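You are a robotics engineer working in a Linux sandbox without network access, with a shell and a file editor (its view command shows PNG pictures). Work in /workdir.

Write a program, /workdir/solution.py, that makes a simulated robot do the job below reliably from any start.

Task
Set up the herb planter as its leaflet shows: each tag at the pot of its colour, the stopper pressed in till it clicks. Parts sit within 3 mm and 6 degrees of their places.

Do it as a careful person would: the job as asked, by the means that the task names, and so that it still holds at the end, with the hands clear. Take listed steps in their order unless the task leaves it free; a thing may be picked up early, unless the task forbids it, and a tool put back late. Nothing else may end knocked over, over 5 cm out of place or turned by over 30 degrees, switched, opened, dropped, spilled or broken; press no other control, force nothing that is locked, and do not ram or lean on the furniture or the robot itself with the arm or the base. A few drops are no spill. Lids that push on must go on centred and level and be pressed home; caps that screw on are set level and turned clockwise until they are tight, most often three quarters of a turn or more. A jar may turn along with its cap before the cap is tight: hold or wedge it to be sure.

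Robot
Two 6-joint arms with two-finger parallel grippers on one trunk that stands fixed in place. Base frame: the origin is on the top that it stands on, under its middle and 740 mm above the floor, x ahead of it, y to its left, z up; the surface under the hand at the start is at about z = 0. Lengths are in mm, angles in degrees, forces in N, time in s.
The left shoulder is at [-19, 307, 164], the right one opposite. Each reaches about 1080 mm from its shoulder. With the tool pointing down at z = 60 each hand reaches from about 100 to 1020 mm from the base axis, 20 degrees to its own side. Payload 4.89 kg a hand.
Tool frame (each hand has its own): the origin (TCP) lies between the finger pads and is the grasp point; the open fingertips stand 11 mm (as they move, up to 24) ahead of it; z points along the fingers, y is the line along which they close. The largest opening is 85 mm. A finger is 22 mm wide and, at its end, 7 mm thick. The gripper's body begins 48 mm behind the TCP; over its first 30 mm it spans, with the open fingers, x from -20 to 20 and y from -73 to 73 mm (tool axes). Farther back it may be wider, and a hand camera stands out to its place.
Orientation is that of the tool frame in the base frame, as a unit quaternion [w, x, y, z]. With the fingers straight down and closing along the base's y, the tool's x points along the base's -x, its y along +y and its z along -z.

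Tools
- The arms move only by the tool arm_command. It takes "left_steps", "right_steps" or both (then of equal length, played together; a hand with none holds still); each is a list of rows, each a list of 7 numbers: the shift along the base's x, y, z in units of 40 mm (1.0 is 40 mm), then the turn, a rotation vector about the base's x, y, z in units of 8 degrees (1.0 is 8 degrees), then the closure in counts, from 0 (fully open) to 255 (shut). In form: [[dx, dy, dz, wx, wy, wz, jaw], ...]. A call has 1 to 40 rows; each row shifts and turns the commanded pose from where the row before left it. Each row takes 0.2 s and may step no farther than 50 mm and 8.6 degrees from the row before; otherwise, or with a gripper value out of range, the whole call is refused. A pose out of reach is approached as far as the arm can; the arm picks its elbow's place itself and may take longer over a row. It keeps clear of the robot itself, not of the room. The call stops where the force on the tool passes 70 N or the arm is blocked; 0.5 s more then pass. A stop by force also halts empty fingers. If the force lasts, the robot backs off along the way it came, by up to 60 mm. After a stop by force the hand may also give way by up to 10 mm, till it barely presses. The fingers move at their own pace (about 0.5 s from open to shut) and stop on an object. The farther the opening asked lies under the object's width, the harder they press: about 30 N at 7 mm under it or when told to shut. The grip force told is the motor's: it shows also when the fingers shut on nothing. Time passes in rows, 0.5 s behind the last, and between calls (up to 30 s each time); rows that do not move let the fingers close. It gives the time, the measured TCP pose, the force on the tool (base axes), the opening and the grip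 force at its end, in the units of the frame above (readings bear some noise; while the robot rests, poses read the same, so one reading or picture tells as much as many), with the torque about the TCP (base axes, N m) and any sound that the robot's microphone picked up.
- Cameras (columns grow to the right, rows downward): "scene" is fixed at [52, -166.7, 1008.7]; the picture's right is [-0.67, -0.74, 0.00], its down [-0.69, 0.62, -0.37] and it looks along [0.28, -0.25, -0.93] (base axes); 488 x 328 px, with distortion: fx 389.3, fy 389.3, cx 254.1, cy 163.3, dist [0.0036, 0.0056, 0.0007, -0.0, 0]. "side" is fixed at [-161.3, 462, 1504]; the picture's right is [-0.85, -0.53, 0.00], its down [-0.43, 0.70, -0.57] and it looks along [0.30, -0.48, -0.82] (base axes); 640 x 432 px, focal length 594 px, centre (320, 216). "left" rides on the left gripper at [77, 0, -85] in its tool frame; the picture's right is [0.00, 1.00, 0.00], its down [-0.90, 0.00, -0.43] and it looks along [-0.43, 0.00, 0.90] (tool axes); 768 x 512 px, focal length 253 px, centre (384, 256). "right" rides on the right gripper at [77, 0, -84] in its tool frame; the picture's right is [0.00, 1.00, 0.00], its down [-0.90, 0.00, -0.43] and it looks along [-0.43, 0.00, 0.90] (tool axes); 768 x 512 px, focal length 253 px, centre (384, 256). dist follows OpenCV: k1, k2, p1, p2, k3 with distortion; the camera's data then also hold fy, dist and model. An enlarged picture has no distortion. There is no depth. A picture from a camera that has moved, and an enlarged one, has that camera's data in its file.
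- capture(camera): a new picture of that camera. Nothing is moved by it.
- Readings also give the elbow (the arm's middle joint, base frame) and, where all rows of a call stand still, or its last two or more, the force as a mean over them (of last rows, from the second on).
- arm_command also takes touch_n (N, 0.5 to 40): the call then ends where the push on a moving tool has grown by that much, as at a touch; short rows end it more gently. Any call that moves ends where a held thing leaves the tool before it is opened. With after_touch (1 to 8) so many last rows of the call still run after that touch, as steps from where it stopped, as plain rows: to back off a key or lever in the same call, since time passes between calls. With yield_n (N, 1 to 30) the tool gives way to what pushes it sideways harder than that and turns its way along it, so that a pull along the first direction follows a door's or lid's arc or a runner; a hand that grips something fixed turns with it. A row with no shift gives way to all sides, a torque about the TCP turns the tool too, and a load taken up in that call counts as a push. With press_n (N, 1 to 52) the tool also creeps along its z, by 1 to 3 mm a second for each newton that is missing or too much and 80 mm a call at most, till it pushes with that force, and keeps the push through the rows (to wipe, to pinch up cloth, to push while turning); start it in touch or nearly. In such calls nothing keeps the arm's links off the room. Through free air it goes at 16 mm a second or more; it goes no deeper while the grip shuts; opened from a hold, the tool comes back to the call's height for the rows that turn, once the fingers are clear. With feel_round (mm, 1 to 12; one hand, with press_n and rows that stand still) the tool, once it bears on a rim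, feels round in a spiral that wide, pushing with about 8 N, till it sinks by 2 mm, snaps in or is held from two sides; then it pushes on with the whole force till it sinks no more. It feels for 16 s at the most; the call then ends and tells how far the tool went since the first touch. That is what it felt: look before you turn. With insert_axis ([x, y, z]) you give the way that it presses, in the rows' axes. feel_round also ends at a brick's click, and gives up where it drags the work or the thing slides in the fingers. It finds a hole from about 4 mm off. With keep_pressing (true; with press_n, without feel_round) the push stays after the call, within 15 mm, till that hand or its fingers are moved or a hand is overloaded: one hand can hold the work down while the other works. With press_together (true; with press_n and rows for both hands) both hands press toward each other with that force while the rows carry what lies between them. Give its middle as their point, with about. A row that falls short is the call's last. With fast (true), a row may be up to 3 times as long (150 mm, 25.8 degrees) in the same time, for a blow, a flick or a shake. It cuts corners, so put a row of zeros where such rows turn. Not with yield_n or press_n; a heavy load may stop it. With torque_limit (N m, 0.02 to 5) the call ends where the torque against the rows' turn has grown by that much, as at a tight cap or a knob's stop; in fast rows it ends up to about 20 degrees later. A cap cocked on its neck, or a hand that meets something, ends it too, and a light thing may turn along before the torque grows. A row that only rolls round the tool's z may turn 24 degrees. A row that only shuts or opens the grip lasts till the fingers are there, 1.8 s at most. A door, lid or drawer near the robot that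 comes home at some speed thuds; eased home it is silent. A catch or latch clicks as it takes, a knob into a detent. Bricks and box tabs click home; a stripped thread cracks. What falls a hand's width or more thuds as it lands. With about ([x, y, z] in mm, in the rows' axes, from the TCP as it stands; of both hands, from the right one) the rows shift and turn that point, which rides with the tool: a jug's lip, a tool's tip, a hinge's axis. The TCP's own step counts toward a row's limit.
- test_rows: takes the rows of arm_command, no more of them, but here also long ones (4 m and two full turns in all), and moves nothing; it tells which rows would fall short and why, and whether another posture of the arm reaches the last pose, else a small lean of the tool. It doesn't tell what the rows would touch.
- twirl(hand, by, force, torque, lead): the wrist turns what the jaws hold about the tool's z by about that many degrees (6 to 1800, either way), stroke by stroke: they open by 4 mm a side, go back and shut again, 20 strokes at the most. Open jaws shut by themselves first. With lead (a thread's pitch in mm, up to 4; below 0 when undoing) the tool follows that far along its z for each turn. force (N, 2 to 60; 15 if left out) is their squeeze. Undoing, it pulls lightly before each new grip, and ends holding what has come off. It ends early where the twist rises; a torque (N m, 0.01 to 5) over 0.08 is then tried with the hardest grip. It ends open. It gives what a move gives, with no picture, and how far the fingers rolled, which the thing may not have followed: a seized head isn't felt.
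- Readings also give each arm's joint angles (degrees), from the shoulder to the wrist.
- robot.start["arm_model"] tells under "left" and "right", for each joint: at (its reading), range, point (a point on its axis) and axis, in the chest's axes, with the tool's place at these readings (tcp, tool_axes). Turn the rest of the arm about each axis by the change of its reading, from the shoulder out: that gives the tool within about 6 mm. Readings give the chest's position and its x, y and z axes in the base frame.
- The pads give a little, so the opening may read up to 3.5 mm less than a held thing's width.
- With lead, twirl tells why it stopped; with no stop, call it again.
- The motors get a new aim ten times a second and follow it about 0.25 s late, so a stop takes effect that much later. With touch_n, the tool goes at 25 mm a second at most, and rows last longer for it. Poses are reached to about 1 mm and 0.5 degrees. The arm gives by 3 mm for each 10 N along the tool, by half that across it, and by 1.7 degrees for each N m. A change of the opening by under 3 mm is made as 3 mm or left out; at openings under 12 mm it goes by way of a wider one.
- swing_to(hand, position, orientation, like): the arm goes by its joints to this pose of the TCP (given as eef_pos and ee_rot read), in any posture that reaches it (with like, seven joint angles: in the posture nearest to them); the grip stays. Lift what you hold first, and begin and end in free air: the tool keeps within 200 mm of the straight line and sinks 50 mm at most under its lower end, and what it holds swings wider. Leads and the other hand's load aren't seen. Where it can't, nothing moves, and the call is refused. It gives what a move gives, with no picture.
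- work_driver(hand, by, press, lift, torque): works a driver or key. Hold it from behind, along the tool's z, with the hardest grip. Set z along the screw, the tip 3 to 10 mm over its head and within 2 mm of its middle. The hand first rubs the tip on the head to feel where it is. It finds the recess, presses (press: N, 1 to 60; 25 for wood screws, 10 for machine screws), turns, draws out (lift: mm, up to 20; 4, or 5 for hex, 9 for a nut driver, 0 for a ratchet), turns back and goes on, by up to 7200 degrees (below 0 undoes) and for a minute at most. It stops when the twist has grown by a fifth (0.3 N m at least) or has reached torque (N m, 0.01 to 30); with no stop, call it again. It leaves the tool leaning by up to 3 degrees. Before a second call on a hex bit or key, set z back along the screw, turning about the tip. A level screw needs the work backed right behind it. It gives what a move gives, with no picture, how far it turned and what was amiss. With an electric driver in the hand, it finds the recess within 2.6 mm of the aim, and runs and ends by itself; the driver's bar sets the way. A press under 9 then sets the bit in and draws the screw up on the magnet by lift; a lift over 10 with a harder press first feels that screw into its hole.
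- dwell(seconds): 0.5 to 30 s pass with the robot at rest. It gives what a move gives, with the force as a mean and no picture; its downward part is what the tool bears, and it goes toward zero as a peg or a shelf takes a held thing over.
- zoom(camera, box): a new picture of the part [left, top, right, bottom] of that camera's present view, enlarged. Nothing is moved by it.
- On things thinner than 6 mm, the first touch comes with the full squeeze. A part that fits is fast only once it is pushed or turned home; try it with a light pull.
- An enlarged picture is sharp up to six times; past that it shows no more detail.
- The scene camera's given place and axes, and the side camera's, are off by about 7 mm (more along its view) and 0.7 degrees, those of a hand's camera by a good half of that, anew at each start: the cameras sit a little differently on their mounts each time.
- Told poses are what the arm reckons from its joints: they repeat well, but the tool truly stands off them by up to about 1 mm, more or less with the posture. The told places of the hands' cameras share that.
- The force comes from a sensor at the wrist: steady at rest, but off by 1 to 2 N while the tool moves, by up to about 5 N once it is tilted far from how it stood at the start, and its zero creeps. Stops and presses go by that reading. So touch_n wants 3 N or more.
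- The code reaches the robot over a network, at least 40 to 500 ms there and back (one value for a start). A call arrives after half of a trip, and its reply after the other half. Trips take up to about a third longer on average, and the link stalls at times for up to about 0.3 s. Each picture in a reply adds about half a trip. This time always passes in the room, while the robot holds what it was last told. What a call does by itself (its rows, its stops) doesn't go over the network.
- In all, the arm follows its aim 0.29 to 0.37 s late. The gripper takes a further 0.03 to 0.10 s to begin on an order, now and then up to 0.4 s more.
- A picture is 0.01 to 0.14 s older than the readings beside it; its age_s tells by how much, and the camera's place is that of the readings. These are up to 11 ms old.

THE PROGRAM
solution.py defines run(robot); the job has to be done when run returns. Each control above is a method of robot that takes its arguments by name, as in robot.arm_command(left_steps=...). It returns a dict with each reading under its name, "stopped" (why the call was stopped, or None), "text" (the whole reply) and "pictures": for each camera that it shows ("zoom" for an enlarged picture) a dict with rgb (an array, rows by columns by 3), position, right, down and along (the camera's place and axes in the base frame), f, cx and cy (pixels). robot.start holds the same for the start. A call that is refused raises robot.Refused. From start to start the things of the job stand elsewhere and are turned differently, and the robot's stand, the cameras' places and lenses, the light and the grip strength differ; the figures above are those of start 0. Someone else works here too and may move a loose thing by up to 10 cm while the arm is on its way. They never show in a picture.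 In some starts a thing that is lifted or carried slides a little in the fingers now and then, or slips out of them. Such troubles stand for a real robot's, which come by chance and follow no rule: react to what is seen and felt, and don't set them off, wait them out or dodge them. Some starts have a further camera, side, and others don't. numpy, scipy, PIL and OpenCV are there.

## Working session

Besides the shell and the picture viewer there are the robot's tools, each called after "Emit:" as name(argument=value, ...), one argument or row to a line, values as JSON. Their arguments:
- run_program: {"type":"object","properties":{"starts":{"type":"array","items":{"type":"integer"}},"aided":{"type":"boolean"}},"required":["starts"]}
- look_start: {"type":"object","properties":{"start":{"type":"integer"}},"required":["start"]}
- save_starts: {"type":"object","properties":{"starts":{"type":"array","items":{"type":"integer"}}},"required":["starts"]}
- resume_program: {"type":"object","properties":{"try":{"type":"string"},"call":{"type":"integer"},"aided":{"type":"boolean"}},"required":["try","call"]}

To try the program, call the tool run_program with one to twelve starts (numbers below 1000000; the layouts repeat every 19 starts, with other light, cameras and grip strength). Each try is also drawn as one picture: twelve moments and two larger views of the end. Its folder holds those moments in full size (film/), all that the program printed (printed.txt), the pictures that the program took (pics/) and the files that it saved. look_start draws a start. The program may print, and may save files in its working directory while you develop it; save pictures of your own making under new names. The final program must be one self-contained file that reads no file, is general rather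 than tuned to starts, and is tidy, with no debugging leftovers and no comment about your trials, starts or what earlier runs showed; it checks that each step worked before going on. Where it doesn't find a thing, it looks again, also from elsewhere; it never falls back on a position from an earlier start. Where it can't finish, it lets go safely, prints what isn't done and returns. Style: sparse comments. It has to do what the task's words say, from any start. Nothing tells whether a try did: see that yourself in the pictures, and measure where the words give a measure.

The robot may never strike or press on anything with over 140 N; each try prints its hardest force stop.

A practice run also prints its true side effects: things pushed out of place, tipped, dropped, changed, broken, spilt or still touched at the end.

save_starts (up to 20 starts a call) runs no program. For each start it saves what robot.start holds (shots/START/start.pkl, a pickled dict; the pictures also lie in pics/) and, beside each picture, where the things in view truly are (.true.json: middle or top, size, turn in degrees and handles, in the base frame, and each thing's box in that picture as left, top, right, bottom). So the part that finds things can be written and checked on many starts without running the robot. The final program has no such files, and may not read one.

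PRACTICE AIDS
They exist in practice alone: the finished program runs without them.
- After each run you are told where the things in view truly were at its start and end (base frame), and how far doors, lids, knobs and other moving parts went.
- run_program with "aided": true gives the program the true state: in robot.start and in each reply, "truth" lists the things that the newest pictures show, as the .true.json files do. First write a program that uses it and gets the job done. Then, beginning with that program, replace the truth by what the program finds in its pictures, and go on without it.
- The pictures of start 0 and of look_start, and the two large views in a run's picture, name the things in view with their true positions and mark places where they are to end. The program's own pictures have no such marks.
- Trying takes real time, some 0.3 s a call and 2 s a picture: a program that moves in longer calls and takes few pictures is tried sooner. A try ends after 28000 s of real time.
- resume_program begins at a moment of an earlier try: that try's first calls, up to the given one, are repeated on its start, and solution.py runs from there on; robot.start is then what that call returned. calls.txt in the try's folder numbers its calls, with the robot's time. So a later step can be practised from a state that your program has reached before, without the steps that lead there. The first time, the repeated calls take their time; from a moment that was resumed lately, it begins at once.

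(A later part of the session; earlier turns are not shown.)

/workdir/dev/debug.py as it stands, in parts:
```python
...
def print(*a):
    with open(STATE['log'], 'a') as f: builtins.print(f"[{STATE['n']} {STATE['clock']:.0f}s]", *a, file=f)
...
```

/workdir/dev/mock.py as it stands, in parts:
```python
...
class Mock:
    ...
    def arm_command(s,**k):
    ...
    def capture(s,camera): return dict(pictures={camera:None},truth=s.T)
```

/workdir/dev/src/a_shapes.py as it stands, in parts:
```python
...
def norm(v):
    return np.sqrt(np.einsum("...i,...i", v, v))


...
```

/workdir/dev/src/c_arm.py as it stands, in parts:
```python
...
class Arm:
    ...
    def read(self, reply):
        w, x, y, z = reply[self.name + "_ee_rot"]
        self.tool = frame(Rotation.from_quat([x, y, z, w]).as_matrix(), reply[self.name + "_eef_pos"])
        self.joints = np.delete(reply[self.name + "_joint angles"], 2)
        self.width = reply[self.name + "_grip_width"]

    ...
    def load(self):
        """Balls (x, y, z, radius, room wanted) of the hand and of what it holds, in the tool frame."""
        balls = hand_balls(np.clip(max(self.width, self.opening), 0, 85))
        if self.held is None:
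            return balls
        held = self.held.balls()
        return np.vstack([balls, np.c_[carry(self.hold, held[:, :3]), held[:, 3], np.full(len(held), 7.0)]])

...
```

View /workdir/runs/028_start109/film.png

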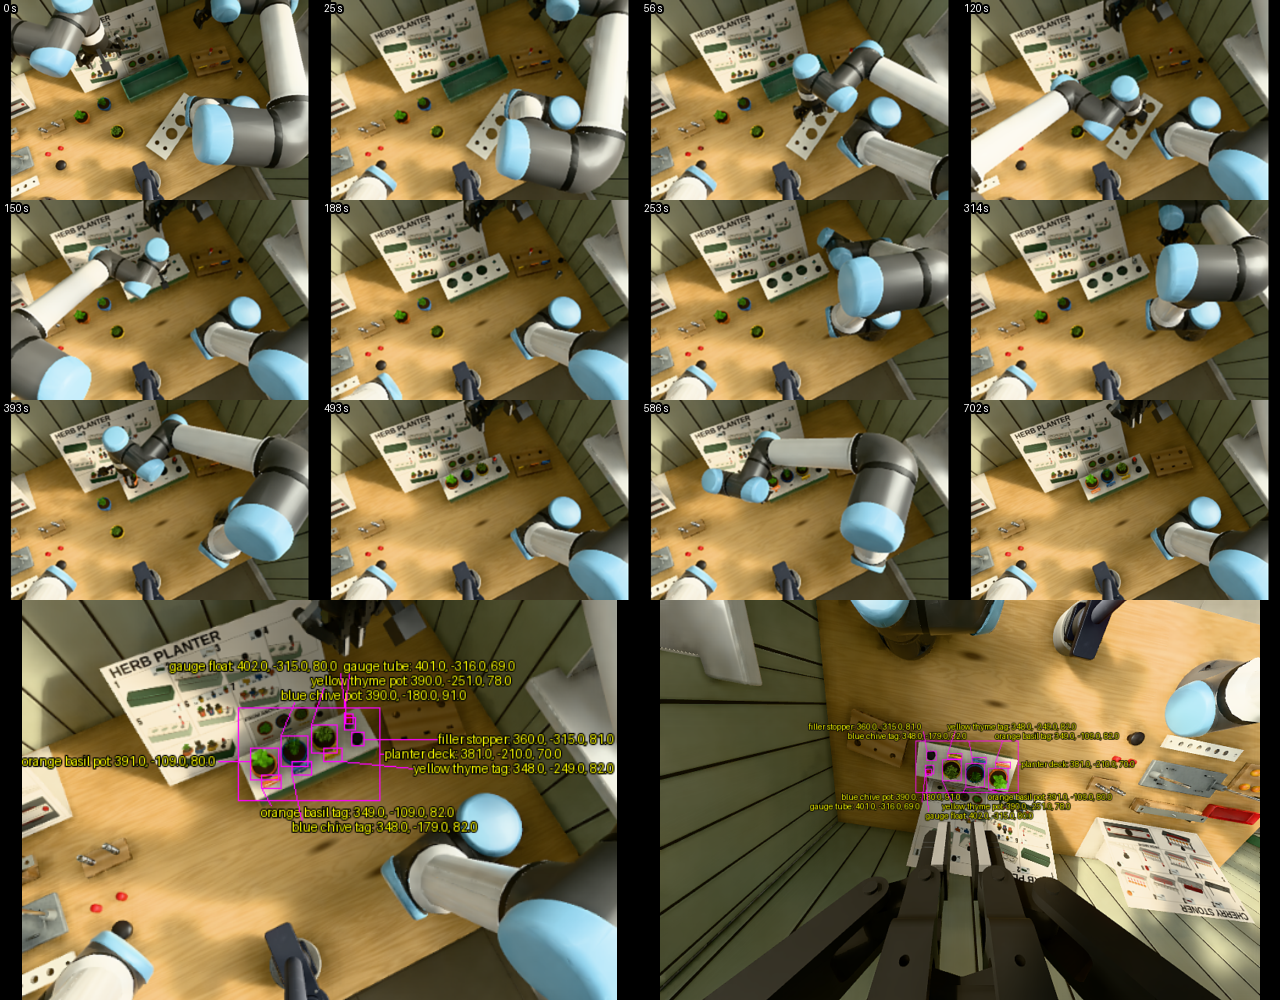

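```bash
cd /workdir && export OMP_NUM_THREADS=1 && cat > dev/errs.py <<'E'
import sys,glob,pickle,numpy as np
W={'planter deck':(0,0,70),'filler stopper':(-20,-106,81),'gauge tube':(21,-106,69),'gauge float':(21,-106,80),'orange basil pot':(9,100,80),'blue chive pot':(9,30,91),'yellow thyme pot':(9,-40,78),'orange basil tag':(-33,100,82),'blue chive tag':(-33,30,82),'yellow thyme tag':(-33,-40,82)}
A=[]
for run in sys.argv[1:]:
  for f in sorted(glob.glob(f'/workdir/runs/{int(run):03d}_start*/rec.pkl')):
    R=pickle.load(open(f,'rb'));T={};T0=None
    for r in [R['start']]+[r for _,_,r in R['rec'] if isinstance(r,dict)]:
        t=r.get('truth') or []
        for x in (t['things'] if isinstance(t,dict) else t):
            T[x['name']]=x
            if x['name']=='planter tank' and T0 is None: T0=x['centre']
    c=np.array(T['planter tank']['centre'])*(1,1,0)
    E=np.array([T[k]['centre']-c-w for k,w in W.items()])
    if np.abs(E).max()>8: continue
    A.append(E)
    hand=[('left' if 'left_steps' in k else 'right') for n,k,r in R['rec'] if 'touch_n' in k][0]
    log=open(f.replace('rec.pkl','log.txt')).read()
    print(f.split('/')[3],hand[0],'tank moved',(np.array(T['planter tank']['centre'])-T0)[:2],'deck',E[0,:2],T['planter deck']['yaw'],'max rel tank %.1f'%np.linalg.norm(E,axis=1).max(),'rel deck %.1f'%np.linalg.norm(E-E[0],axis=1).max(),'felt' if 'felt deck' in log else '')
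A=np.array(A);print(len(A));print(A.mean(0).round(1).T);print(A.std(0).round(1).T)
E
python dev/errs.py 21 22 25 26 27
```

```text
021_start42 r tank moved [0. 0.] deck [ 1. -1.] -90.0 max rel tank 1.4 rel deck 1.4 
021_start45 r tank moved [0. 0.] deck [-1. -1.] -90.0 max rel tank 2.0 rel deck 1.4 
021_start46 r tank moved [0. 0.] deck [0. 0.] -90.0 max rel tank 1.4 rel deck 1.4 
021_start55 r tank moved [0. 0.] deck [ 0. -1.] -90.0 max rel tank 1.4 rel deck 1.0 
021_start56 l tank moved [0. 0.] deck [0. 0.] -90.0 max rel tank 1.0 rel deck 1.0 
021_start58 r tank moved [0. 0.] deck [0. 1.] -90.0 max rel tank 1.0 rel deck 1.0 
022_start47 r tank moved [-1.  2.] deck [0. 1.] -90.0 max rel tank 1.0 rel deck 1.4 
022_start48 r tank moved [0. 0.] deck [0. 1.] -90.0 max rel tank 1.0 rel deck 1.4 
022_start49 r tank moved [0. 0.] deck [ 0. -1.] -90.0 max rel tank 1.4 rel deck 1.4 
022_start50 r tank moved [0. 0.] deck [0. 0.] -90.0 max rel tank 1.0 rel deck 1.0 
022_start51 r tank moved [0. 0.] deck [-1.  1.] -90.0 max rel tank 1.4 rel deck 2.2 
022_start52 l tank moved [0. 0.] deck [ 1. -1.] -90.0 max rel tank 2.2 rel deck 1.4 
022_start53 r tank moved [0. 0.] deck [ 0. -1.] -90.0 max rel tank 1.4 rel deck 1.4 
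022_start54 r tank moved [0. 0.] deck [1. 0.] -90.0 max rel tank 2.0 rel deck 1.4 
022_start59 r tank moved [0. 2.] deck [-1.  0.] -90.0 max rel tank 1.4 rel deck 2.2 
022_start60 r tank moved [0. 0.] deck [-1.  1.] -90.0 max rel tank 1.4 rel deck 1.4 
022_start65 r tank moved [0. 0.] deck [0. 1.] -90.0 max rel tank 1.4 rel deck 1.0 
025_start69 l tank moved [0. 0.] deck [0. 0.] -90.0 max rel tank 1.0 rel deck 1.0 
025_start70 r tank moved [0. 0.] deck [-1.  0.] -90.0 max rel tank 1.4 rel deck 2.0 
025_start71 l tank moved [0. 1.] deck [ 0. -1.] -90.0 max rel tank 2.0 rel deck 1.4 
025_start74 r tank moved [0. 0.] deck [0. 0.] -90.0 max rel tank 1.4 rel deck 1.4 
025_start75 l tank moved [-1.  1.] deck [0. 1.] -90.0 max rel tank 1.4 rel deck 2.0 
025_start77 r tank moved [0. 0.] deck [0. 1.] -90.0 max rel tank 1.4 rel deck 1.0 
026_start75 l tank moved [0. 0.] deck [0. 0.] -90.0 max rel tank 1.4 rel deck 1.4 
026_start79 l tank moved [0. 0.] deck [0. 0.] -90.0 max rel tank 1.0 rel deck 1.0 
026_start80 r tank moved [0. 0.] deck [1. 0.] -90.0 max rel tank 1.4 rel deck 1.0 
026_start81 r tank moved [0. 0.] deck [0. 0.] -90.0 max rel tank 1.4 rel deck 1.4 
026_start82 r tank moved [0. 1.] deck [0. 0.] -90.0 max rel tank 1.4 rel deck 1.4 
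027_start82 r tank moved [0. 0.] deck [0. 0.] -90.0 max rel tank 1.4 rel deck 1.4 
027_start83 l tank moved [0. 0.] deck [0. 0.] -90.0 max rel tank 1.0 rel deck 1.0 felt
027_start84 l tank moved [0. 0.] deck [-1.  1.] -90.0 max rel tank 1.4 rel deck 1.4 
027_start85 r tank moved [0. 0.] deck [0. 0.] -90.0 max rel tank 1.0 rel deck 1.0 
027_start86 r tank moved [0. 0.] deck [1. 0.] -90.0 max rel tank 1.4 rel deck 1.0 
027_start87 r tank moved [0. 0.] deck [0. 1.] -90.0 max rel tank 1.4 rel deck 1.0 
027_start88 l tank moved [0. 0.] deck [-1.  0.] -90.0 max rel tank 2.2 rel deck 1.4 felt
027_start89 r tank moved [0. 0.] deck [-1.  1.] -90.0 max rel tank 1.4 rel deck 1.4 
027_start90 l tank moved [0. 0.] deck [0. 0.] -90.0 max rel tank 1.4 rel deck 1.4 
027_start91 r tank moved [0. 0.] deck [-1.  0.] -90.0 max rel tank 1.0 rel deck 1.4 
027_start92 r tank moved [0. 0.] deck [0. 0.] -90.0 max rel tank 1.4 rel deck 1.4 
027_start93 r tank moved [0. 0.] deck [1. 1.] -90.0 max rel tank 2.8 rel deck 1.4 
40
[[-0.1  0.   0.1  0.3  0.3  0.2  0.1  0.1  0.2  0.1]
 [ 0.1  0.2  0.1  0.1  0.1  0.1 -0.   0.2  0.2  0.1]
 [ 0.   0.   0.   0.   0.   0.   0.   0.   0.   0. ]]
[[0.6 0.7 0.6 0.7 0.7 0.7 0.6 0.8 0.8 0.7]
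 [0.7 0.7 0.7 0.9 0.7 0.7 0.7 0.7 0.7 0.6]
 [0.  0.  0.  0.  0.  0.  0.  0.  0.  0. ]]
```

```bash
cd /workdir && cp solution.py dev/final_028.py && cat > solution.py <<'E'
def run(robot):
    t = robot.capture(camera="scene")["truth"]
    for x in (t["things"] if isinstance(t, dict) else t):
        if x["name"] in ("planter tank", "planter deck", "filler stopper"):
            print(x["name"], x["centre"], x["yaw"], x["tilt"])
E
```

```text
(no output)
```

Emit:
resume_program(
  try="028_start109",
  call=241,
  aided=true,
)

```text
start 109: the program ran to its end; ended at 703 s after 1 calls; force stops 0; side effects: none; picture: runs/029_start109/film.png
truly, at the start (base frame, mm): planter deck middle [160.0, -202.0, 9.0], turned 119.0 degrees; orange basil pot middle [354.0, 139.0, 46.0], turned 52.0 degrees; orange basil tag middle [327.0, -483.0, 27.0], turned -101.0 degrees; blue chive pot middle [368.0, 35.0, 57.0], turned -109.0 degrees; blue chive tag middle [317.0, -536.0, 27.0], turned -101.0 degrees; yellow thyme pot middle [232.0, 30.0, 44.0], turned 148.0 degrees; yellow thyme tag middle [338.0, -429.0, 27.0], turned -101.0 degrees; gauge tube middle [237.0, -556.0, 31.0], turned 126.0 degrees; gauge float middle [388.0, -494.0, 41.0], turned -101.0 degrees; filler stopper middle [301.0, -615.0, 12.0], turned 87.0 degrees; planter parts holder middle [359.0, -489.0, 12.0], turned -101.0 degrees; herb planter leaflet middle [561.0, -114.0, 133.0], turned -92.0 degrees; planter tank middle [383.0, -210.0, 34.0], turned -90.0 degrees; return spring middle [378.0, 253.0, 40.0], turned -90.0 degrees
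truly, at the end (base frame, mm): planter deck middle [381.0, -210.0, 70.0], turned -91.0 degrees; orange basil pot middle [391.0, -109.0, 80.0], turned 31.0 degrees; orange basil tag middle [349.0, -109.0, 82.0], turned -90.0 degrees; blue chive pot middle [390.0, -180.0, 91.0], turned -130.0 degrees; blue chive tag middle [348.0, -179.0, 82.0], turned 90.0 degrees; yellow thyme pot middle [390.0, -251.0, 78.0], turned 98.0 degrees; yellow thyme tag middle [348.0, -249.0, 82.0], turned -91.0 degrees; gauge tube middle [401.0, -316.0, 69.0], turned 39.0 degrees; gauge float middle [402.0, -315.0, 80.0], turned -132.0 degrees; filler stopper middle [360.0, -315.0, 81.0], turned 135.0 degrees
planter deck [381.0, -210.0, 70.0] -91.0 0
filler stopper [360.0, -315.0, 81.0] 135.0 0
```

```bash
cd /workdir && cp dev/final_028.py solution.py && wc -l solution.py
```

```text
1826 solution.py
```

```bash
cd /workdir && cat > solution.py <<'E'
def show(r, label):
    t = r["truth"]
    for x in (t["things"] if isinstance(t, dict) else t):
        if x["name"] in ("planter tank",):
            print(label, x["name"], x["centre"], x["yaw"], x["tilt"])
def run(robot):
    print(robot.start["right_eef_pos"], robot.start["left_eef_pos"])
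    for c in ("left", "right"):
        show(robot.capture(camera=c), c)
    p = robot.start["right_eef_pos"]
    robot.arm_command(right_steps=[[(300 - p[0]) / 400, (-260 - p[1]) / 400, (260 - p[2]) / 400, 0, 0, 0, 0]] * 10)
    show(robot.capture(camera="right"), "low")
E
```

```text
(no output)
```

Emit:
resume_program(
  try="028_start109",
  call=241,
  aided=true,
)

```text
start 109: the program ran to its end; ended at 707 s after 4 calls; force stops 0; side effects: none; picture: runs/030_start109/film.png
truly, at the start (base frame, mm): planter deck middle [160.0, -202.0, 9.0], turned 119.0 degrees; orange basil pot middle [354.0, 139.0, 46.0], turned 52.0 degrees; orange basil tag middle [327.0, -483.0, 27.0], turned -101.0 degrees; blue chive pot middle [368.0, 35.0, 57.0], turned -109.0 degrees; blue chive tag middle [317.0, -536.0, 27.0], turned -101.0 degrees; yellow thyme pot middle [232.0, 30.0, 44.0], turned 148.0 degrees; yellow thyme tag middle [338.0, -429.0, 27.0], turned -101.0 degrees; gauge tube middle [237.0, -556.0, 31.0], turned 126.0 degrees; gauge float middle [388.0, -494.0, 41.0], turned -101.0 degrees; filler stopper middle [301.0, -615.0, 12.0], turned 87.0 degrees; planter parts holder middle [359.0, -489.0, 12.0], turned -101.0 degrees; herb planter leaflet middle [561.0, -114.0, 133.0], turned -92.0 degrees; planter tank middle [383.0, -210.0, 34.0], turned -90.0 degrees; return spring middle [378.0, 253.0, 40.0], turned -90.0 degrees
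truly, at the end (base frame, mm): planter deck middle [381.0, -210.0, 70.0], turned -91.0 degrees; orange basil pot middle [391.0, -109.0, 80.0], turned 31.0 degrees; orange basil tag middle [349.0, -109.0, 82.0], turned -90.0 degrees; blue chive pot middle [390.0, -180.0, 91.0], turned -130.0 degrees; blue chive tag middle [348.0, -179.0, 82.0], turned 90.0 degrees; yellow thyme pot middle [390.0, -251.0, 78.0], turned 98.0 degrees; yellow thyme tag middle [348.0, -249.0, 82.0], turned -91.0 degrees; gauge tube middle [401.0, -316.0, 69.0], turned 39.0 degrees; gauge float middle [402.0, -315.0, 80.0], turned -132.0 degrees; filler stopper middle [360.0, -315.0, 81.0], turned 135.0 degrees; planter tank middle [382.0, -210.0, 34.0], turned -91.0 degrees; herb planter leaflet middle [561.0, -114.0, 133.0], turned -92.0 degrees; planter parts holder middle [359.0, -489.0, 12.0], turned -101.0 degrees
[288.5, -244.0, 573.4] [347.7, 405.6, 572.8]
low planter tank [382.0, -210.0, 34.0] -91.0 0
```

```bash
cd /workdir && cp dev/final_028.py solution.py && wc -l solution.py
```

```text
1826 solution.py
```

Emit:
run_program(
  starts=[112,113,114,115,116,117,118,119,120,121,122,123],
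)

```text
start 112: the program ran to its end; ended at 662 s after 258 calls; force stops 0; side effects: none; picture: runs/031_start112/film.png
truly, at the start (base frame, mm): planter deck middle [238.0, -111.0, 9.0], turned 86.0 degrees; orange basil pot middle [381.0, 270.0, 46.0], turned 104.0 degrees; orange basil tag middle [321.0, -389.0, 27.0], turned -89.0 degrees; blue chive pot middle [293.0, 112.0, 57.0], turned 162.0 degrees; blue chive tag middle [322.0, -444.0, 27.0], turned -89.0 degrees; yellow thyme pot middle [237.0, 212.0, 44.0], turned 43.0 degrees; yellow thyme tag middle [320.0, -334.0, 27.0], turned -89.0 degrees; gauge tube middle [101.0, -123.0, 31.0], turned 21.0 degrees; gauge float middle [383.0, -388.0, 41.0], turned -89.0 degrees; filler stopper middle [439.0, -445.0, 12.0], turned -77.0 degrees; planter parts holder middle [353.0, -388.0, 12.0], turned -89.0 degrees; herb planter leaflet middle [574.0, -29.0, 133.0], turned -95.0 degrees; planter tank middle [383.0, -110.0, 34.0], turned -90.0 degrees
truly, at the end (base frame, mm): planter deck middle [382.0, -109.0, 70.0], turned -90.0 degrees; orange basil pot middle [392.0, -8.0, 80.0], turned 64.0 degrees; orange basil tag middle [349.0, -8.0, 82.0], turned -90.0 degrees; blue chive pot middle [391.0, -78.0, 91.0], turned 142.0 degrees; blue chive tag middle [349.0, -79.0, 82.0], turned 90.0 degrees; yellow thyme pot middle [390.0, -148.0, 78.0], turned -18.0 degrees; yellow thyme tag middle [348.0, -149.0, 82.0], turned -90.0 degrees; gauge tube middle [403.0, -214.0, 69.0], turned 80.0 degrees; gauge float middle [404.0, -214.0, 80.0], turned -79.0 degrees; filler stopper middle [361.0, -215.0, 81.0], turned -26.0 degrees
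Fitting the stopper: things do not stand as they did
The planter is set up.

start 113: the program ran to its end; ended at 742 s after 271 calls; force stops 0; side effects: none; picture: runs/031_start113/film.png
truly, at the start (base frame, mm): planter deck middle [197.0, -203.0, 9.0], turned 120.0 degrees; orange basil pot middle [354.0, 111.0, 46.0], turned 97.0 degrees; orange basil tag middle [297.0, -523.0, 27.0], turned -82.0 degrees; blue chive pot middle [418.0, -38.0, 57.0], turned -3.0 degrees; blue chive tag middle [305.0, -578.0, 27.0], turned -82.0 degrees; yellow thyme pot middle [316.0, 19.0, 44.0], turned -23.0 degrees; yellow thyme tag middle [289.0, -469.0, 27.0], turned -82.0 degrees; gauge tube middle [195.0, -396.0, 31.0], turned 105.0 degrees; gauge float middle [358.0, -514.0, 41.0], turned -82.0 degrees; filler stopper middle [350.0, -626.0, 13.0], turned 2.0 degrees; herb planter leaflet middle [629.0, -203.0, 133.0], turned -93.0 degrees; planter tank middle [433.0, -260.0, 34.0], turned -90.0 degrees; return spring middle [428.0, 203.0, 40.0], turned -90.0 degrees; planter parts holder middle [328.0, -519.0, 12.0], turned -82.0 degrees; return spring middle [428.0, 257.0, 40.0], turned -90.0 degrees; spring holder middle [428.0, 230.0, 16.0], turned -90.0 degrees
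truly, at the end (base frame, mm): planter deck middle [433.0, -259.0, 70.0], turned -90.0 degrees; orange basil pot middle [442.0, -160.0, 80.0], turned 67.0 degrees; orange basil tag middle [401.0, -159.0, 82.0], turned 90.0 degrees; blue chive pot middle [443.0, -229.0, 91.0], turned -24.0 degrees; blue chive tag middle [401.0, -229.0, 82.0], turned -90.0 degrees; yellow thyme pot middle [442.0, -299.0, 78.0], turned -42.0 degrees; yellow thyme tag middle [400.0, -299.0, 82.0], turned 90.0 degrees; gauge tube middle [453.0, -366.0, 69.0], turned 155.0 degrees; gauge float middle [454.0, -365.0, 80.0], turned -51.0 degrees; filler stopper middle [413.0, -365.0, 81.0], turned -124.0 degrees
Fitting the stopper: the fingers did not get around the stopper
Fitting the thyme pot: things do not stand as they did
The planter is set up.

start 114: the program ran to its end; ended at 583 s after 257 calls; force stops 0; side effects: none; picture: runs/031_start114/film.png
truly, at the start (base frame, mm): planter deck middle [302.0, -355.0, 9.0], turned -90.0 degrees; orange basil pot middle [309.0, -116.0, 46.0], turned -33.0 degrees; orange basil tag middle [238.0, -611.0, 27.0], turned -89.0 degrees; blue chive pot middle [426.0, -145.0, 57.0], turned -35.0 degrees; blue chive tag middle [239.0, -666.0, 27.0], turned -89.0 degrees; yellow thyme pot middle [162.0, -204.0, 44.0], turned -142.0 degrees; yellow thyme tag middle [237.0, -556.0, 27.0], turned -89.0 degrees; gauge tube middle [374.0, -727.0, 31.0], turned 70.0 degrees; gauge float middle [300.0, -609.0, 41.0], turned -89.0 degrees; filler stopper middle [417.0, -746.0, 12.0], turned 95.0 degrees; planter parts holder middle [270.0, -610.0, 12.0], turned -89.0 degrees; planter tank middle [433.0, -360.0,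 34.0], turned -90.0 degrees; return spring middle [428.0, 103.0, 40.0], turned -90.0 degrees; return spring middle [428.0, 157.0, 40.0], turned -90.0 degrees; spring holder middle [428.0, 130.0, 16.0], turned -90.0 degrees; herb planter leaflet middle [632.0, -394.0, 133.0], turned -93.0 degrees
truly, at the end (base frame, mm): planter deck middle [433.0, -360.0, 70.0], turned -90.0 degrees; orange basil pot middle [444.0, -259.0, 80.0], turned -63.0 degrees; orange basil tag middle [401.0, -259.0, 82.0], turned 90.0 degrees; blue chive pot middle [443.0, -330.0, 91.0], turned -61.0 degrees; blue chive tag middle [401.0, -330.0, 82.0], turned -90.0 degrees; yellow thyme pot middle [442.0, -400.0, 78.0], turned -133.0 degrees; yellow thyme tag middle [400.0, -400.0, 82.0], turned 90.0 degrees; gauge tube middle [454.0, -466.0, 69.0], turned 150.0 degrees; gauge float middle [454.0, -466.0, 80.0], turned -50.0 degrees; filler stopper middle [413.0, -466.0, 81.0], turned 55.0 degrees
Fitting the thyme pot: what the hand held has slipped out
Fitting the thyme tag: the fingers did not get around the thyme tag
Fitting the thyme tag: things do not stand as they did
The planter is set up.

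start 115: the program ran to its end; ended at 578 s after 224 calls; force stops 0; side effects: none; picture: runs/031_start115/film.png
truly, at the start (base frame, mm): planter deck middle [127.0, -153.0, 9.0], turned 5.0 degrees; orange basil pot middle [305.0, 111.0, 46.0], turned -132.0 degrees; orange basil tag middle [345.0, -486.0, 27.0], turned -81.0 degrees; blue chive pot middle [423.0, 40.0, 57.0], turned -21.0 degrees; blue chive tag middle [353.0, -540.0, 27.0], turned -81.0 degrees; yellow thyme pot middle [198.0, 25.0, 44.0], turned -101.0 degrees; yellow thyme tag middle [336.0, -431.0, 27.0], turned -81.0 degrees; gauge tube middle [242.0, -392.0, 31.0], turned -3.0 degrees; gauge float middle [406.0, -476.0, 41.0], turned -81.0 degrees; filler stopper middle [457.0, -527.0, 12.0], turned 79.0 degrees; planter parts holder middle [376.0, -481.0, 12.0], turned -81.0 degrees; planter tank middle [383.0, -210.0, 34.0], turned -90.0 degrees; herb planter leaflet middle [572.0, -227.0, 133.0], turned -90.0 degrees; return spring middle [378.0, 253.0, 40.0], turned -90.0 degrees
truly, at the end (base frame, mm): planter deck middle [383.0, -210.0, 70.0], turned -90.0 degrees; orange basil pot middle [392.0, -110.0, 80.0], turned -162.0 degrees; orange basil tag middle [350.0, -110.0, 82.0], turned 90.0 degrees; blue chive pot middle [392.0, -180.0, 91.0], turned -42.0 degrees; blue chive tag middle [350.0, -180.0, 82.0], turned 90.0 degrees; yellow thyme pot middle [391.0, -250.0, 78.0], turned -152.0 degrees; yellow thyme tag middle [350.0, -250.0, 82.0], turned 90.0 degrees; gauge tube middle [403.0, -316.0, 69.0], turned -63.0 degrees; gauge float middle [404.0, -316.0, 80.0], turned -112.0 degrees; filler stopper middle [362.0, -316.0, 81.0], turned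 59.0 degrees
The planter is set up.

start 116: the program ran to its end; ended at 586 s after 232 calls; force stops 0; side effects: none; picture: runs/031_start116/film.png
truly, at the start (base frame, mm): planter deck middle [191.0, -173.0, 9.0], turned 132.0 degrees; orange basil pot middle [369.0, 183.0, 46.0], turned -82.0 degrees; orange basil tag middle [297.0, -419.0, 27.0], turned -98.0 degrees; blue chive pot middle [421.0, 76.0, 57.0], turned -152.0 degrees; blue chive tag middle [289.0, -473.0, 27.0], turned -98.0 degrees; yellow thyme pot middle [332.0, 59.0, 44.0], turned 177.0 degrees; yellow thyme tag middle [304.0, -364.0, 27.0], turned -98.0 degrees; gauge tube middle [334.0, -550.0, 31.0], turned 55.0 degrees; gauge float middle [358.0, -427.0, 41.0], turned -98.0 degrees; filler stopper middle [396.0, -474.0, 12.0], turned -126.0 degrees; herb planter leaflet middle [616.0, -176.0, 133.0], turned -86.0 degrees; planter parts holder middle [328.0, -423.0, 12.0], turned -98.0 degrees; planter tank middle [433.0, -160.0, 34.0], turned -90.0 degrees
truly, at the end (base frame, mm): planter deck middle [432.0, -159.0, 70.0], turned -90.0 degrees; orange basil pot middle [442.0, -59.0, 80.0], turned -103.0 degrees; orange basil tag middle [399.0, -59.0, 82.0], turned -90.0 degrees; blue chive pot middle [442.0, -130.0, 91.0], turned -172.0 degrees; blue chive tag middle [399.0, -129.0, 82.0], turned 89.0 degrees; yellow thyme pot middle [441.0, -199.0, 78.0], turned 147.0 degrees; yellow thyme tag middle [399.0, -199.0, 82.0], turned -90.0 degrees; gauge tube middle [452.0, -265.0, 69.0], turned 44.0 degrees; gauge float middle [453.0, -266.0, 80.0], turned -29.0 degrees; filler stopper middle [411.0, -265.0, 81.0], turned -36.0 degrees
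The planter is set up.

start 117: the program ran to its end; ended at 603 s after 238 calls; force stops 0; side effects: none; picture: runs/031_start117/film.png
truly, at the start (base frame, mm): planter deck middle [179.0, -168.0, 9.0], turned 63.0 degrees; orange basil pot middle [246.0, 220.0, 46.0], turned -2.0 degrees; orange basil tag middle [309.0, -422.0, 27.0], turned -93.0 degrees; blue chive pot middle [421.0, 113.0, 57.0], turned -13.0 degrees; blue chive tag middle [306.0, -477.0, 27.0], turned -93.0 degrees; yellow thyme pot middle [292.0, 104.0, 44.0], turned -19.0 degrees; yellow thyme tag middle [312.0, -367.0, 27.0], turned -93.0 degrees; gauge tube middle [324.0, -301.0, 31.0], turned -82.0 degrees; gauge float middle [371.0, -425.0, 41.0], turned -93.0 degrees; filler stopper middle [365.0, -553.0, 12.0], turned -64.0 degrees; planter parts holder middle [341.0, -423.0, 12.0], turned -93.0 degrees; herb planter leaflet middle [635.0, -145.0, 133.0], turned -89.0 degrees; planter tank middle [433.0, -160.0, 34.0], turned -90.0 degrees
truly, at the end (base frame, mm): planter deck middle [432.0, -159.0, 70.0], turned -90.0 degrees; orange basil pot middle [441.0, -60.0, 80.0], turned -78.0 degrees; orange basil tag middle [400.0, -59.0, 82.0], turned -90.0 degrees; blue chive pot middle [441.0, -129.0, 91.0], turned -33.0 degrees; blue chive tag middle [400.0, -129.0, 82.0], turned 88.0 degrees; yellow thyme pot middle [441.0, -199.0, 78.0], turned -60.0 degrees; yellow thyme tag middle [399.0, -199.0, 82.0], turned -90.0 degrees; gauge tube middle [453.0, -265.0, 69.0], turned -91.0 degrees; gauge float middle [453.0, -265.0, 80.0], turned -41.0 degrees; filler stopper middle [412.0, -265.0, 81.0], turned -124.0 degrees
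The planter is set up.

start 118: the program ran to its end; ended at 678 s after 238 calls; force stops 0; side effects: none; picture: runs/031_start118/film.png
truly, at the start (base frame, mm): planter deck middle [131.0, -175.0, 9.0], turned -163.0 degrees; orange basil pot middle [349.0, 106.0, 46.0], turned -29.0 degrees; orange basil tag middle [337.0, -471.0, 27.0], turned -89.0 degrees; blue chive pot middle [502.0, 27.0, 57.0], turned -68.0 degrees; blue chive tag middle [339.0, -526.0, 27.0], turned -89.0 degrees; yellow thyme pot middle [225.0, 58.0, 44.0], turned 86.0 degrees; yellow thyme tag middle [336.0, -416.0, 27.0], turned -89.0 degrees; gauge tube middle [296.0, -333.0, 31.0], turned 32.0 degrees; gauge float middle [399.0, -470.0, 41.0], turned -89.0 degrees; filler stopper middle [326.0, -601.0, 12.0], turned -154.0 degrees; planter parts holder middle [369.0, -470.0, 12.0], turned -89.0 degrees; herb planter leaflet middle [565.0, -273.0, 133.0], turned -86.0 degrees; planter tank middle [383.0, -210.0, 34.0], turned -90.0 degrees; return spring middle [378.0, 253.0, 40.0], turned -90.0 degrees; return spring middle [378.0, 307.0, 40.0], turned -90.0 degrees; spring holder middle [378.0, 280.0, 16.0], turned -90.0 degrees
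truly, at the end (base frame, mm): planter deck middle [383.0, -211.0, 70.0], turned -90.0 degrees; orange basil pot middle [392.0, -111.0, 80.0], turned -49.0 degrees; orange basil tag middle [350.0, -112.0, 82.0], turned 90.0 degrees; blue chive pot middle [391.0, -181.0, 91.0], turned -87.0 degrees; blue chive tag middle [350.0, -182.0, 82.0], turned 90.0 degrees; yellow thyme pot middle [392.0, -251.0, 78.0], turned 36.0 degrees; yellow thyme tag middle [350.0, -251.0, 82.0], turned -90.0 degrees; gauge tube middle [404.0, -317.0, 69.0], turned 48.0 degrees; gauge float middle [404.0, -317.0, 80.0], turned -99.0 degrees; filler stopper middle [363.0, -317.0, 81.0], turned 158.0 degrees
Fitting the stopper: things do not stand as they did
The planter is set up.

start 119: the program ran to its end; ended at 593 s after 232 calls; force stops 0; side effects: none; picture: runs/031_start119/film.png
truly, at the start (base frame, mm): planter deck middle [151.0, -162.0, 9.0], turned -161.0 degrees; orange basil pot middle [369.0, 144.0, 46.0], turned 79.0 degrees; orange basil tag middle [322.0, -420.0, 27.0], turned -88.0 degrees; blue chive pot middle [371.0, 54.0, 57.0], turned -1.0 degrees; blue chive tag middle [324.0, -475.0, 27.0], turned -88.0 degrees; yellow thyme pot middle [277.0, 124.0, 44.0], turned 103.0 degrees; yellow thyme tag middle [320.0, -365.0, 27.0], turned -88.0 degrees; gauge tube middle [236.0, -311.0, 31.0], turned 136.0 degrees; gauge float middle [384.0, -418.0, 41.0], turned -88.0 degrees; filler stopper middle [343.0, -532.0, 12.0], turned -136.0 degrees; herb planter leaflet middle [646.0, -131.0, 133.0], turned -90.0 degrees; planter parts holder middle [354.0, -419.0, 12.0], turned -88.0 degrees; planter tank middle [433.0, -160.0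, 34.0], turned -90.0 degrees
truly, at the end (base frame, mm): planter deck middle [433.0, -159.0, 70.0], turned -90.0 degrees; orange basil pot middle [442.0, -60.0, 80.0], turned 61.0 degrees; orange basil tag middle [399.0, -60.0, 82.0], turned -90.0 degrees; blue chive pot middle [442.0, -129.0, 91.0], turned -19.0 degrees; blue chive tag middle [400.0, -129.0, 82.0], turned 90.0 degrees; yellow thyme pot middle [442.0, -199.0, 78.0], turned 63.0 degrees; yellow thyme tag middle [400.0, -199.0, 82.0], turned -90.0 degrees; gauge tube middle [454.0, -265.0, 69.0], turned 156.0 degrees; gauge float middle [455.0, -265.0, 80.0], turned -18.0 degrees; filler stopper middle [413.0, -265.0, 81.0], turned 145.0 degrees
The planter is set up.

start 120: the program ran to its end; ended at 569 s after 238 calls; force stops 0; side effects: none; picture: runs/031_start120/film.png
truly, at the start (base frame, mm): planter deck middle [221.0, -162.0, 9.0], turned 38.0 degrees; orange basil pot middle [355.0, 186.0, 46.0], turned 122.0 degrees; orange basil tag middle [297.0, -415.0, 27.0], turned -98.0 degrees; blue chive pot middle [450.0, 70.0, 57.0], turned -132.0 degrees; blue chive tag middle [290.0, -469.0, 27.0], turned -98.0 degrees; yellow thyme pot middle [244.0, 65.0, 44.0], turned -124.0 degrees; yellow thyme tag middle [305.0, -361.0, 27.0], turned -98.0 degrees; gauge tube middle [516.0, -460.0, 31.0], turned 138.0 degrees; gauge float middle [359.0, -424.0, 41.0], turned -98.0 degrees; filler stopper middle [399.0, -541.0, 12.0], turned 84.0 degrees; planter parts holder middle [329.0, -419.0, 12.0], turned -98.0 degrees; herb planter leaflet middle [645.0, -62.0, 133.0], turned -91.0 degrees; planter tank middle [433.0, -160.0, 34.0], turned -90.0 degrees
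truly, at the end (base frame, mm): planter deck middle [433.0, -160.0, 70.0], turned -90.0 degrees; orange basil pot middle [442.0, -61.0, 80.0], turned 102.0 degrees; orange basil tag middle [400.0, -60.0, 82.0], turned -90.0 degrees; blue chive pot middle [442.0, -130.0, 91.0], turned -152.0 degrees; blue chive tag middle [399.0, -131.0, 82.0], turned 89.0 degrees; yellow thyme pot middle [442.0, -200.0, 78.0], turned -165.0 degrees; yellow thyme tag middle [400.0, -200.0, 82.0], turned -90.0 degrees; gauge tube middle [454.0, -266.0, 69.0], turned 127.0 degrees; gauge float middle [454.0, -266.0, 80.0], turned -38.0 degrees; filler stopper middle [413.0, -266.0, 81.0], turned -6.0 degrees
Fitting the basil tag: the fingers did not get around the basil tag
The planter is set up.

start 121: the program ran to its end; ended at 602 s after 250 calls; force stops 0; side effects: none; picture: runs/031_start121/film.png
truly, at the start (base frame, mm): planter deck middle [207.0, -207.0, 9.0], turned 63.0 degrees; orange basil pot middle [306.0, 115.0, 46.0], turned -101.0 degrees; orange basil tag middle [397.0, -537.0, 27.0], turned -102.0 degrees; blue chive pot middle [564.0, 83.0, 57.0], turned 134.0 degrees; blue chive tag middle [385.0, -591.0, 27.0], turned -102.0 degrees; yellow thyme pot middle [268.0, 16.0, 44.0], turned -95.0 degrees; yellow thyme tag middle [408.0, -483.0, 27.0], turned -102.0 degrees; gauge tube middle [181.0, -480.0, 31.0], turned 77.0 degrees; gauge float middle [457.0, -550.0, 41.0], turned -102.0 degrees; filler stopper middle [504.0, -602.0, 12.0], turned 80.0 degrees; herb planter leaflet middle [637.0, -246.0, 133.0], turned -86.0 degrees; planter tank middle [433.0, -260.0, 34.0], turned -90.0 degrees; return spring middle [428.0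, 203.0, 40.0], turned -90.0 degrees; return spring middle [428.0, 257.0, 40.0], turned -90.0 degrees; planter parts holder middle [428.0, -544.0, 12.0], turned -102.0 degrees; spring holder middle [428.0, 230.0, 16.0], turned -90.0 degrees
truly, at the end (base frame, mm): planter deck middle [432.0, -259.0, 70.0], turned -90.0 degrees; orange basil pot middle [442.0, -159.0, 80.0], turned -140.0 degrees; orange basil tag middle [400.0, -160.0, 82.0], turned -90.0 degrees; blue chive pot middle [442.0, -229.0, 91.0], turned 104.0 degrees; blue chive tag middle [399.0, -229.0, 82.0], turned 89.0 degrees; yellow thyme pot middle [442.0, -299.0, 78.0], turned -150.0 degrees; yellow thyme tag middle [400.0, -299.0, 82.0], turned -90.0 degrees; gauge tube middle [454.0, -365.0, 69.0], turned 88.0 degrees; gauge float middle [454.0, -364.0, 80.0], turned -61.0 degrees; filler stopper middle [412.0, -365.0, 81.0], turned 15.0 degrees
The planter is set up.

start 122: the program ran to its end; ended at 672 s after 262 calls; force stops 0; side effects: none; picture: runs/031_start122/film.png
truly, at the start (base frame, mm): planter deck middle [193.0, -185.0, 9.0], turned 43.0 degrees; orange basil pot middle [408.0, 93.0, 46.0], turned -34.0 degrees; orange basil tag middle [311.0, -459.0, 27.0], turned -87.0 degrees; blue chive pot middle [558.0, 132.0, 57.0], turned -105.0 degrees; blue chive tag middle [314.0, -514.0, 27.0], turned -87.0 degrees; yellow thyme pot middle [304.0, 16.0, 44.0], turned 154.0 degrees; yellow thyme tag middle [309.0, -404.0, 27.0], turned -87.0 degrees; gauge tube middle [170.0, -360.0, 31.0], turned -22.0 degrees; gauge float middle [373.0, -456.0, 41.0], turned -87.0 degrees; filler stopper middle [433.0, -485.0, 12.0], turned 127.0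 degrees; planter parts holder middle [343.0, -457.0, 12.0], turned -87.0 degrees; planter tank middle [433.0, -160.0, 34.0], turned -90.0 degrees; herb planter leaflet middle [607.0, -156.0, 133.0], turned -91.0 degrees
truly, at the end (base frame, mm): planter deck middle [434.0, -159.0, 70.0], turned -90.0 degrees; orange basil pot middle [443.0, -60.0, 80.0], turned -54.0 degrees; orange basil tag middle [400.0, -59.0, 82.0], turned -91.0 degrees; blue chive pot middle [442.0, -130.0, 91.0], turned -137.0 degrees; blue chive tag middle [401.0, -129.0, 82.0], turned -90.0 degrees; yellow thyme pot middle [443.0, -200.0, 78.0], turned 125.0 degrees; yellow thyme tag middle [401.0, -200.0, 82.0], turned -90.0 degrees; gauge tube middle [454.0, -266.0, 69.0], turned -15.0 degrees; gauge float middle [454.0, -266.0, 80.0], turned -7.0 degrees; filler stopper middle [413.0, -265.0, 81.0], turned 77.0 degrees
The planter is set up.

start 123: the program ran to its end; ended at 553 s after 222 calls; force stops 0; side effects: none; picture: runs/031_start123/film.png
truly, at the start (base frame, mm): planter deck middle [195.0, -75.0, 9.0], turned 86.0 degrees; orange basil pot middle [359.0, 261.0, 46.0], turned -94.0 degrees; orange basil tag middle [281.0, -359.0, 27.0], turned -99.0 degrees; blue chive pot middle [391.0, 120.0, 57.0], turned -106.0 degrees; blue chive tag middle [272.0, -414.0, 27.0], turned -99.0 degrees; yellow thyme pot middle [197.0, 229.0, 44.0], turned 30.0 degrees; yellow thyme tag middle [290.0, -305.0, 27.0], turned -99.0 degrees; gauge tube middle [483.0, -486.0, 31.0], turned -35.0 degrees; gauge float middle [342.0, -369.0, 41.0], turned -99.0 degrees; filler stopper middle [329.0, -486.0, 12.0], turned 13.0 degrees; planter tank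 middle [383.0, -110.0, 34.0], turned -90.0 degrees; herb planter leaflet middle [595.0, -131.0, 133.0], turned -89.0 degrees; planter parts holder middle [313.0, -365.0, 12.0], turned -99.0 degrees
truly, at the end (base frame, mm): planter deck middle [382.0, -109.0, 70.0], turned -90.0 degrees; orange basil pot middle [392.0, -9.0, 80.0], turned -114.0 degrees; orange basil tag middle [350.0, -9.0, 82.0], turned -90.0 degrees; blue chive pot middle [392.0, -80.0, 91.0], turned -125.0 degrees; blue chive tag middle [349.0, -79.0, 82.0], turned 90.0 degrees; yellow thyme pot middle [392.0, -149.0, 78.0], turned 134.0 degrees; yellow thyme tag middle [349.0, -149.0, 82.0], turned -90.0 degrees; gauge tube middle [403.0, -215.0, 69.0], turned -44.0 degrees; gauge float middle [404.0, -215.0, 80.0], turned -89.0 degrees; filler stopper middle [362.0, -215.0, 81.0], turned -69.0 degrees
The planter is set up.
```

```bash
cd /workdir && cat > /tmp/m.py <<'E'
import numpy as np
# start, tank at start, then end x y of: deck, basil pot, basil tag, chive pot, chive tag, thyme pot, thyme tag, tube, float, stopper
D='''100 433 160 434 161 443 60 401 61 443 131 400 131 443 200 400 201 455 267 454 267 414 267
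101 433 160 434 160 443 60 401 60 443 129 401 130 443 200 401 199 454 265 454 264 414 266
102 433 260 433 260 442 160 400 160 442 230 400 230 442 300 400 299 454 366 454 366 413 366
103 433 160 432 159 441 59 399 59 442 130 399 129 442 200 400 199 454 265 454 265 412 265
104 383 110 382 110 392 11 349 11 391 81 349 80 392 150 350 150 403 217 402 217 362 216
105 433 160 433 160 443 60 400 59 443 130 401 130 443 199 401 199 455 265 456 265 414 266
106 383 110 384 110 393 10 351 9 393 79 351 79 392 150 351 149 405 216 406 215 364 216
107 433 160 433 160 441 60 400 60 443 130 400 130 442 200 400 200 454 266 455 266 413 266
108 383 110 382 109 391 9 349 9 391 79 350 79 392 149 350 149 403 215 404 214 362 215
109 382 210 381 210 391 109 349 109 390 180 348 179 390 251 348 249 401 316 402 315 360 315
110 383 110 382 109 391 9 350 9 392 80 349 79 392 150 349 148 403 215 403 216 362 215
111 383 110 384 110 393 11 351 10 393 81 350 81 393 150 351 151 405 217 405 217 364 216
112 383 110 382 109 392 8 349 8 391 78 349 79 390 148 348 149 403 214 404 214 361 215
113 433 260 433 259 442 160 401 159 443 229 401 229 442 299 400 299 453 366 454 365 413 365
114 433 360 433 360 444 259 401 259 443 330 401 330 442 400 400 400 454 466 454 466 413 466
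115 383 210 383 210 392 110 350 110 392 180 350 180 391 250 350 250 403 316 404 316 362 316
116 433 160 432 159 442 59 399 59 442 130 399 129 441 199 399 199 452 265 453 266 411 265
117 433 160 432 159 441 60 400 59 441 129 400 129 441 199 399 199 453 265 453 265 412 265
118 383 210 383 211 392 111 350 112 391 181 350 182 392 251 350 251 404 317 404 317 363 317
119 433 160 433 159 442 60 399 60 442 129 400 129 442 199 400 199 454 265 455 265 413 265
120 433 160 433 160 442 61 400 60 442 130 399 131 442 200 400 200 454 266 454 266 413 266
121 433 260 432 259 442 159 400 160 442 229 399 229 442 299 400 299 454 365 454 364 412 365
122 433 160 434 159 443 60 400 59 442 130 401 129 443 200 401 200 454 266 454 266 413 265
123 383 110 382 109 392 9 350 9 392 80 349 79 392 149 349 149 403 215 404 215 362 215'''
A=np.array([l.split() for l in D.splitlines()],float);P=A[:,1:].reshape(24,11,2)*(1,-1)
W=np.array([(0,0),(9,100),(-33,100),(9,30),(-33,30),(9,-40),(-33,-40),(21,-106),(21,-106),(-20,-106)])
print('worst mm from the tank',np.linalg.norm(P[:,1:]-P[:,:1]-W,axis=2).max(1).round(1))
print('worst mm from the deck',np.linalg.norm(P[:,1:]-P[:,1:2]-W,axis=2).max(1).round(1))
E
python /tmp/m.py; cmp solution.py runs/031_start123/solution.py && cmp solution.py runs/028_start100/solution.py && echo same file; grep -n "open(\|truth\|pickle\|note(\|imwrite" solution.py
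```

```text
worst mm from the tank [1.4 2.  1.  1.4 2.2 2.2 2.2 1.  2.  2.2 2.2 1.4 2.8 1.4 2.2 1.  2.2 1.4
 2.  1.4 1.4 2.  1.4 1.4]
worst mm from the deck [1.  2.2 1.  1.4 1.4 2.2 1.4 1.  1.4 1.4 1.4 1.4 1.4 1.4 2.2 1.  1.4 1.
 1.  1.4 1.4 1.4 1.4 1.4]
same file
```

View /workdir/runs/031_start114/film.png

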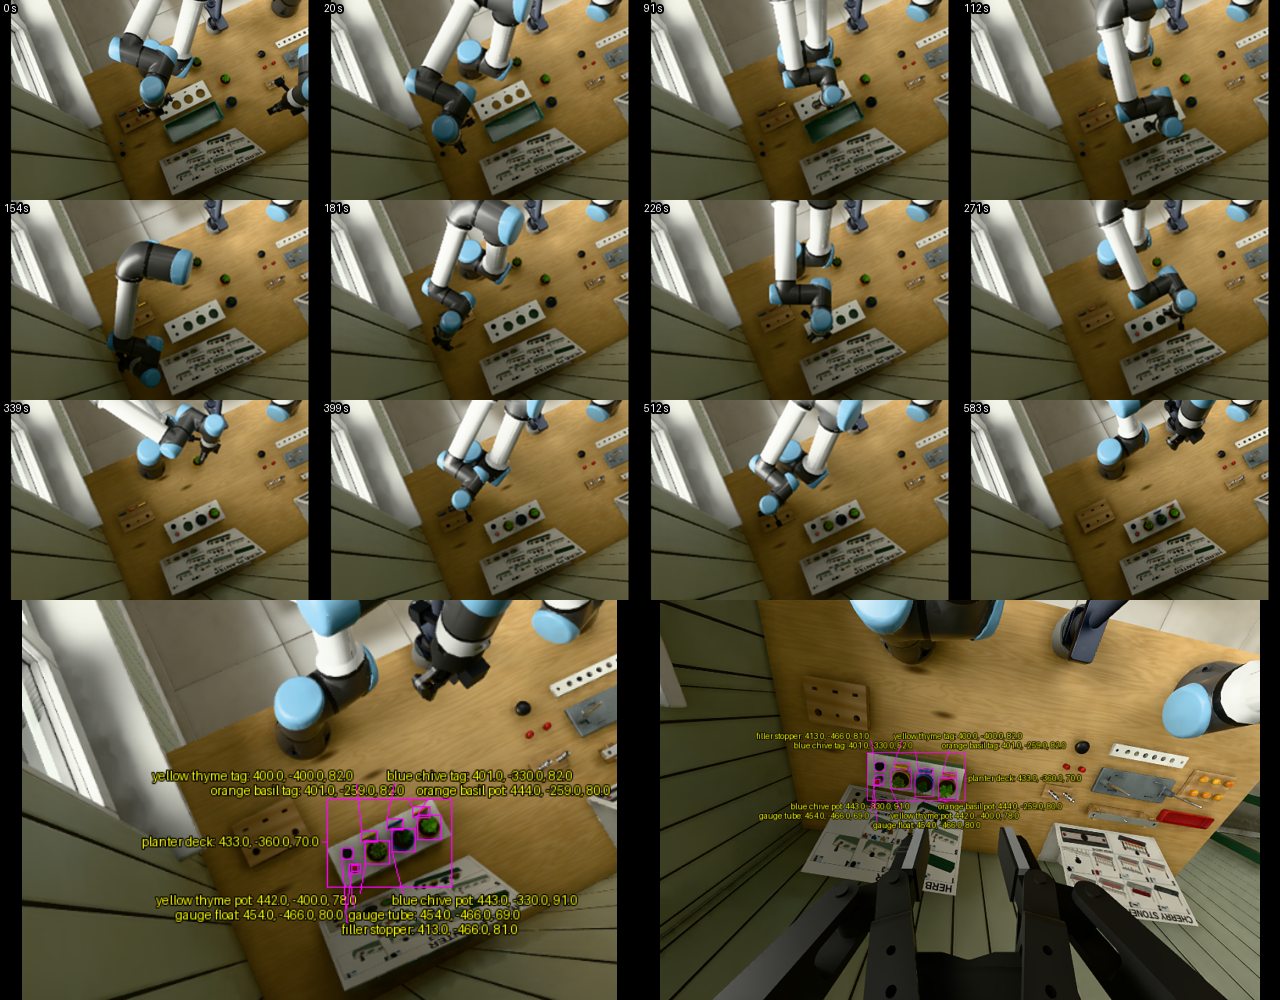

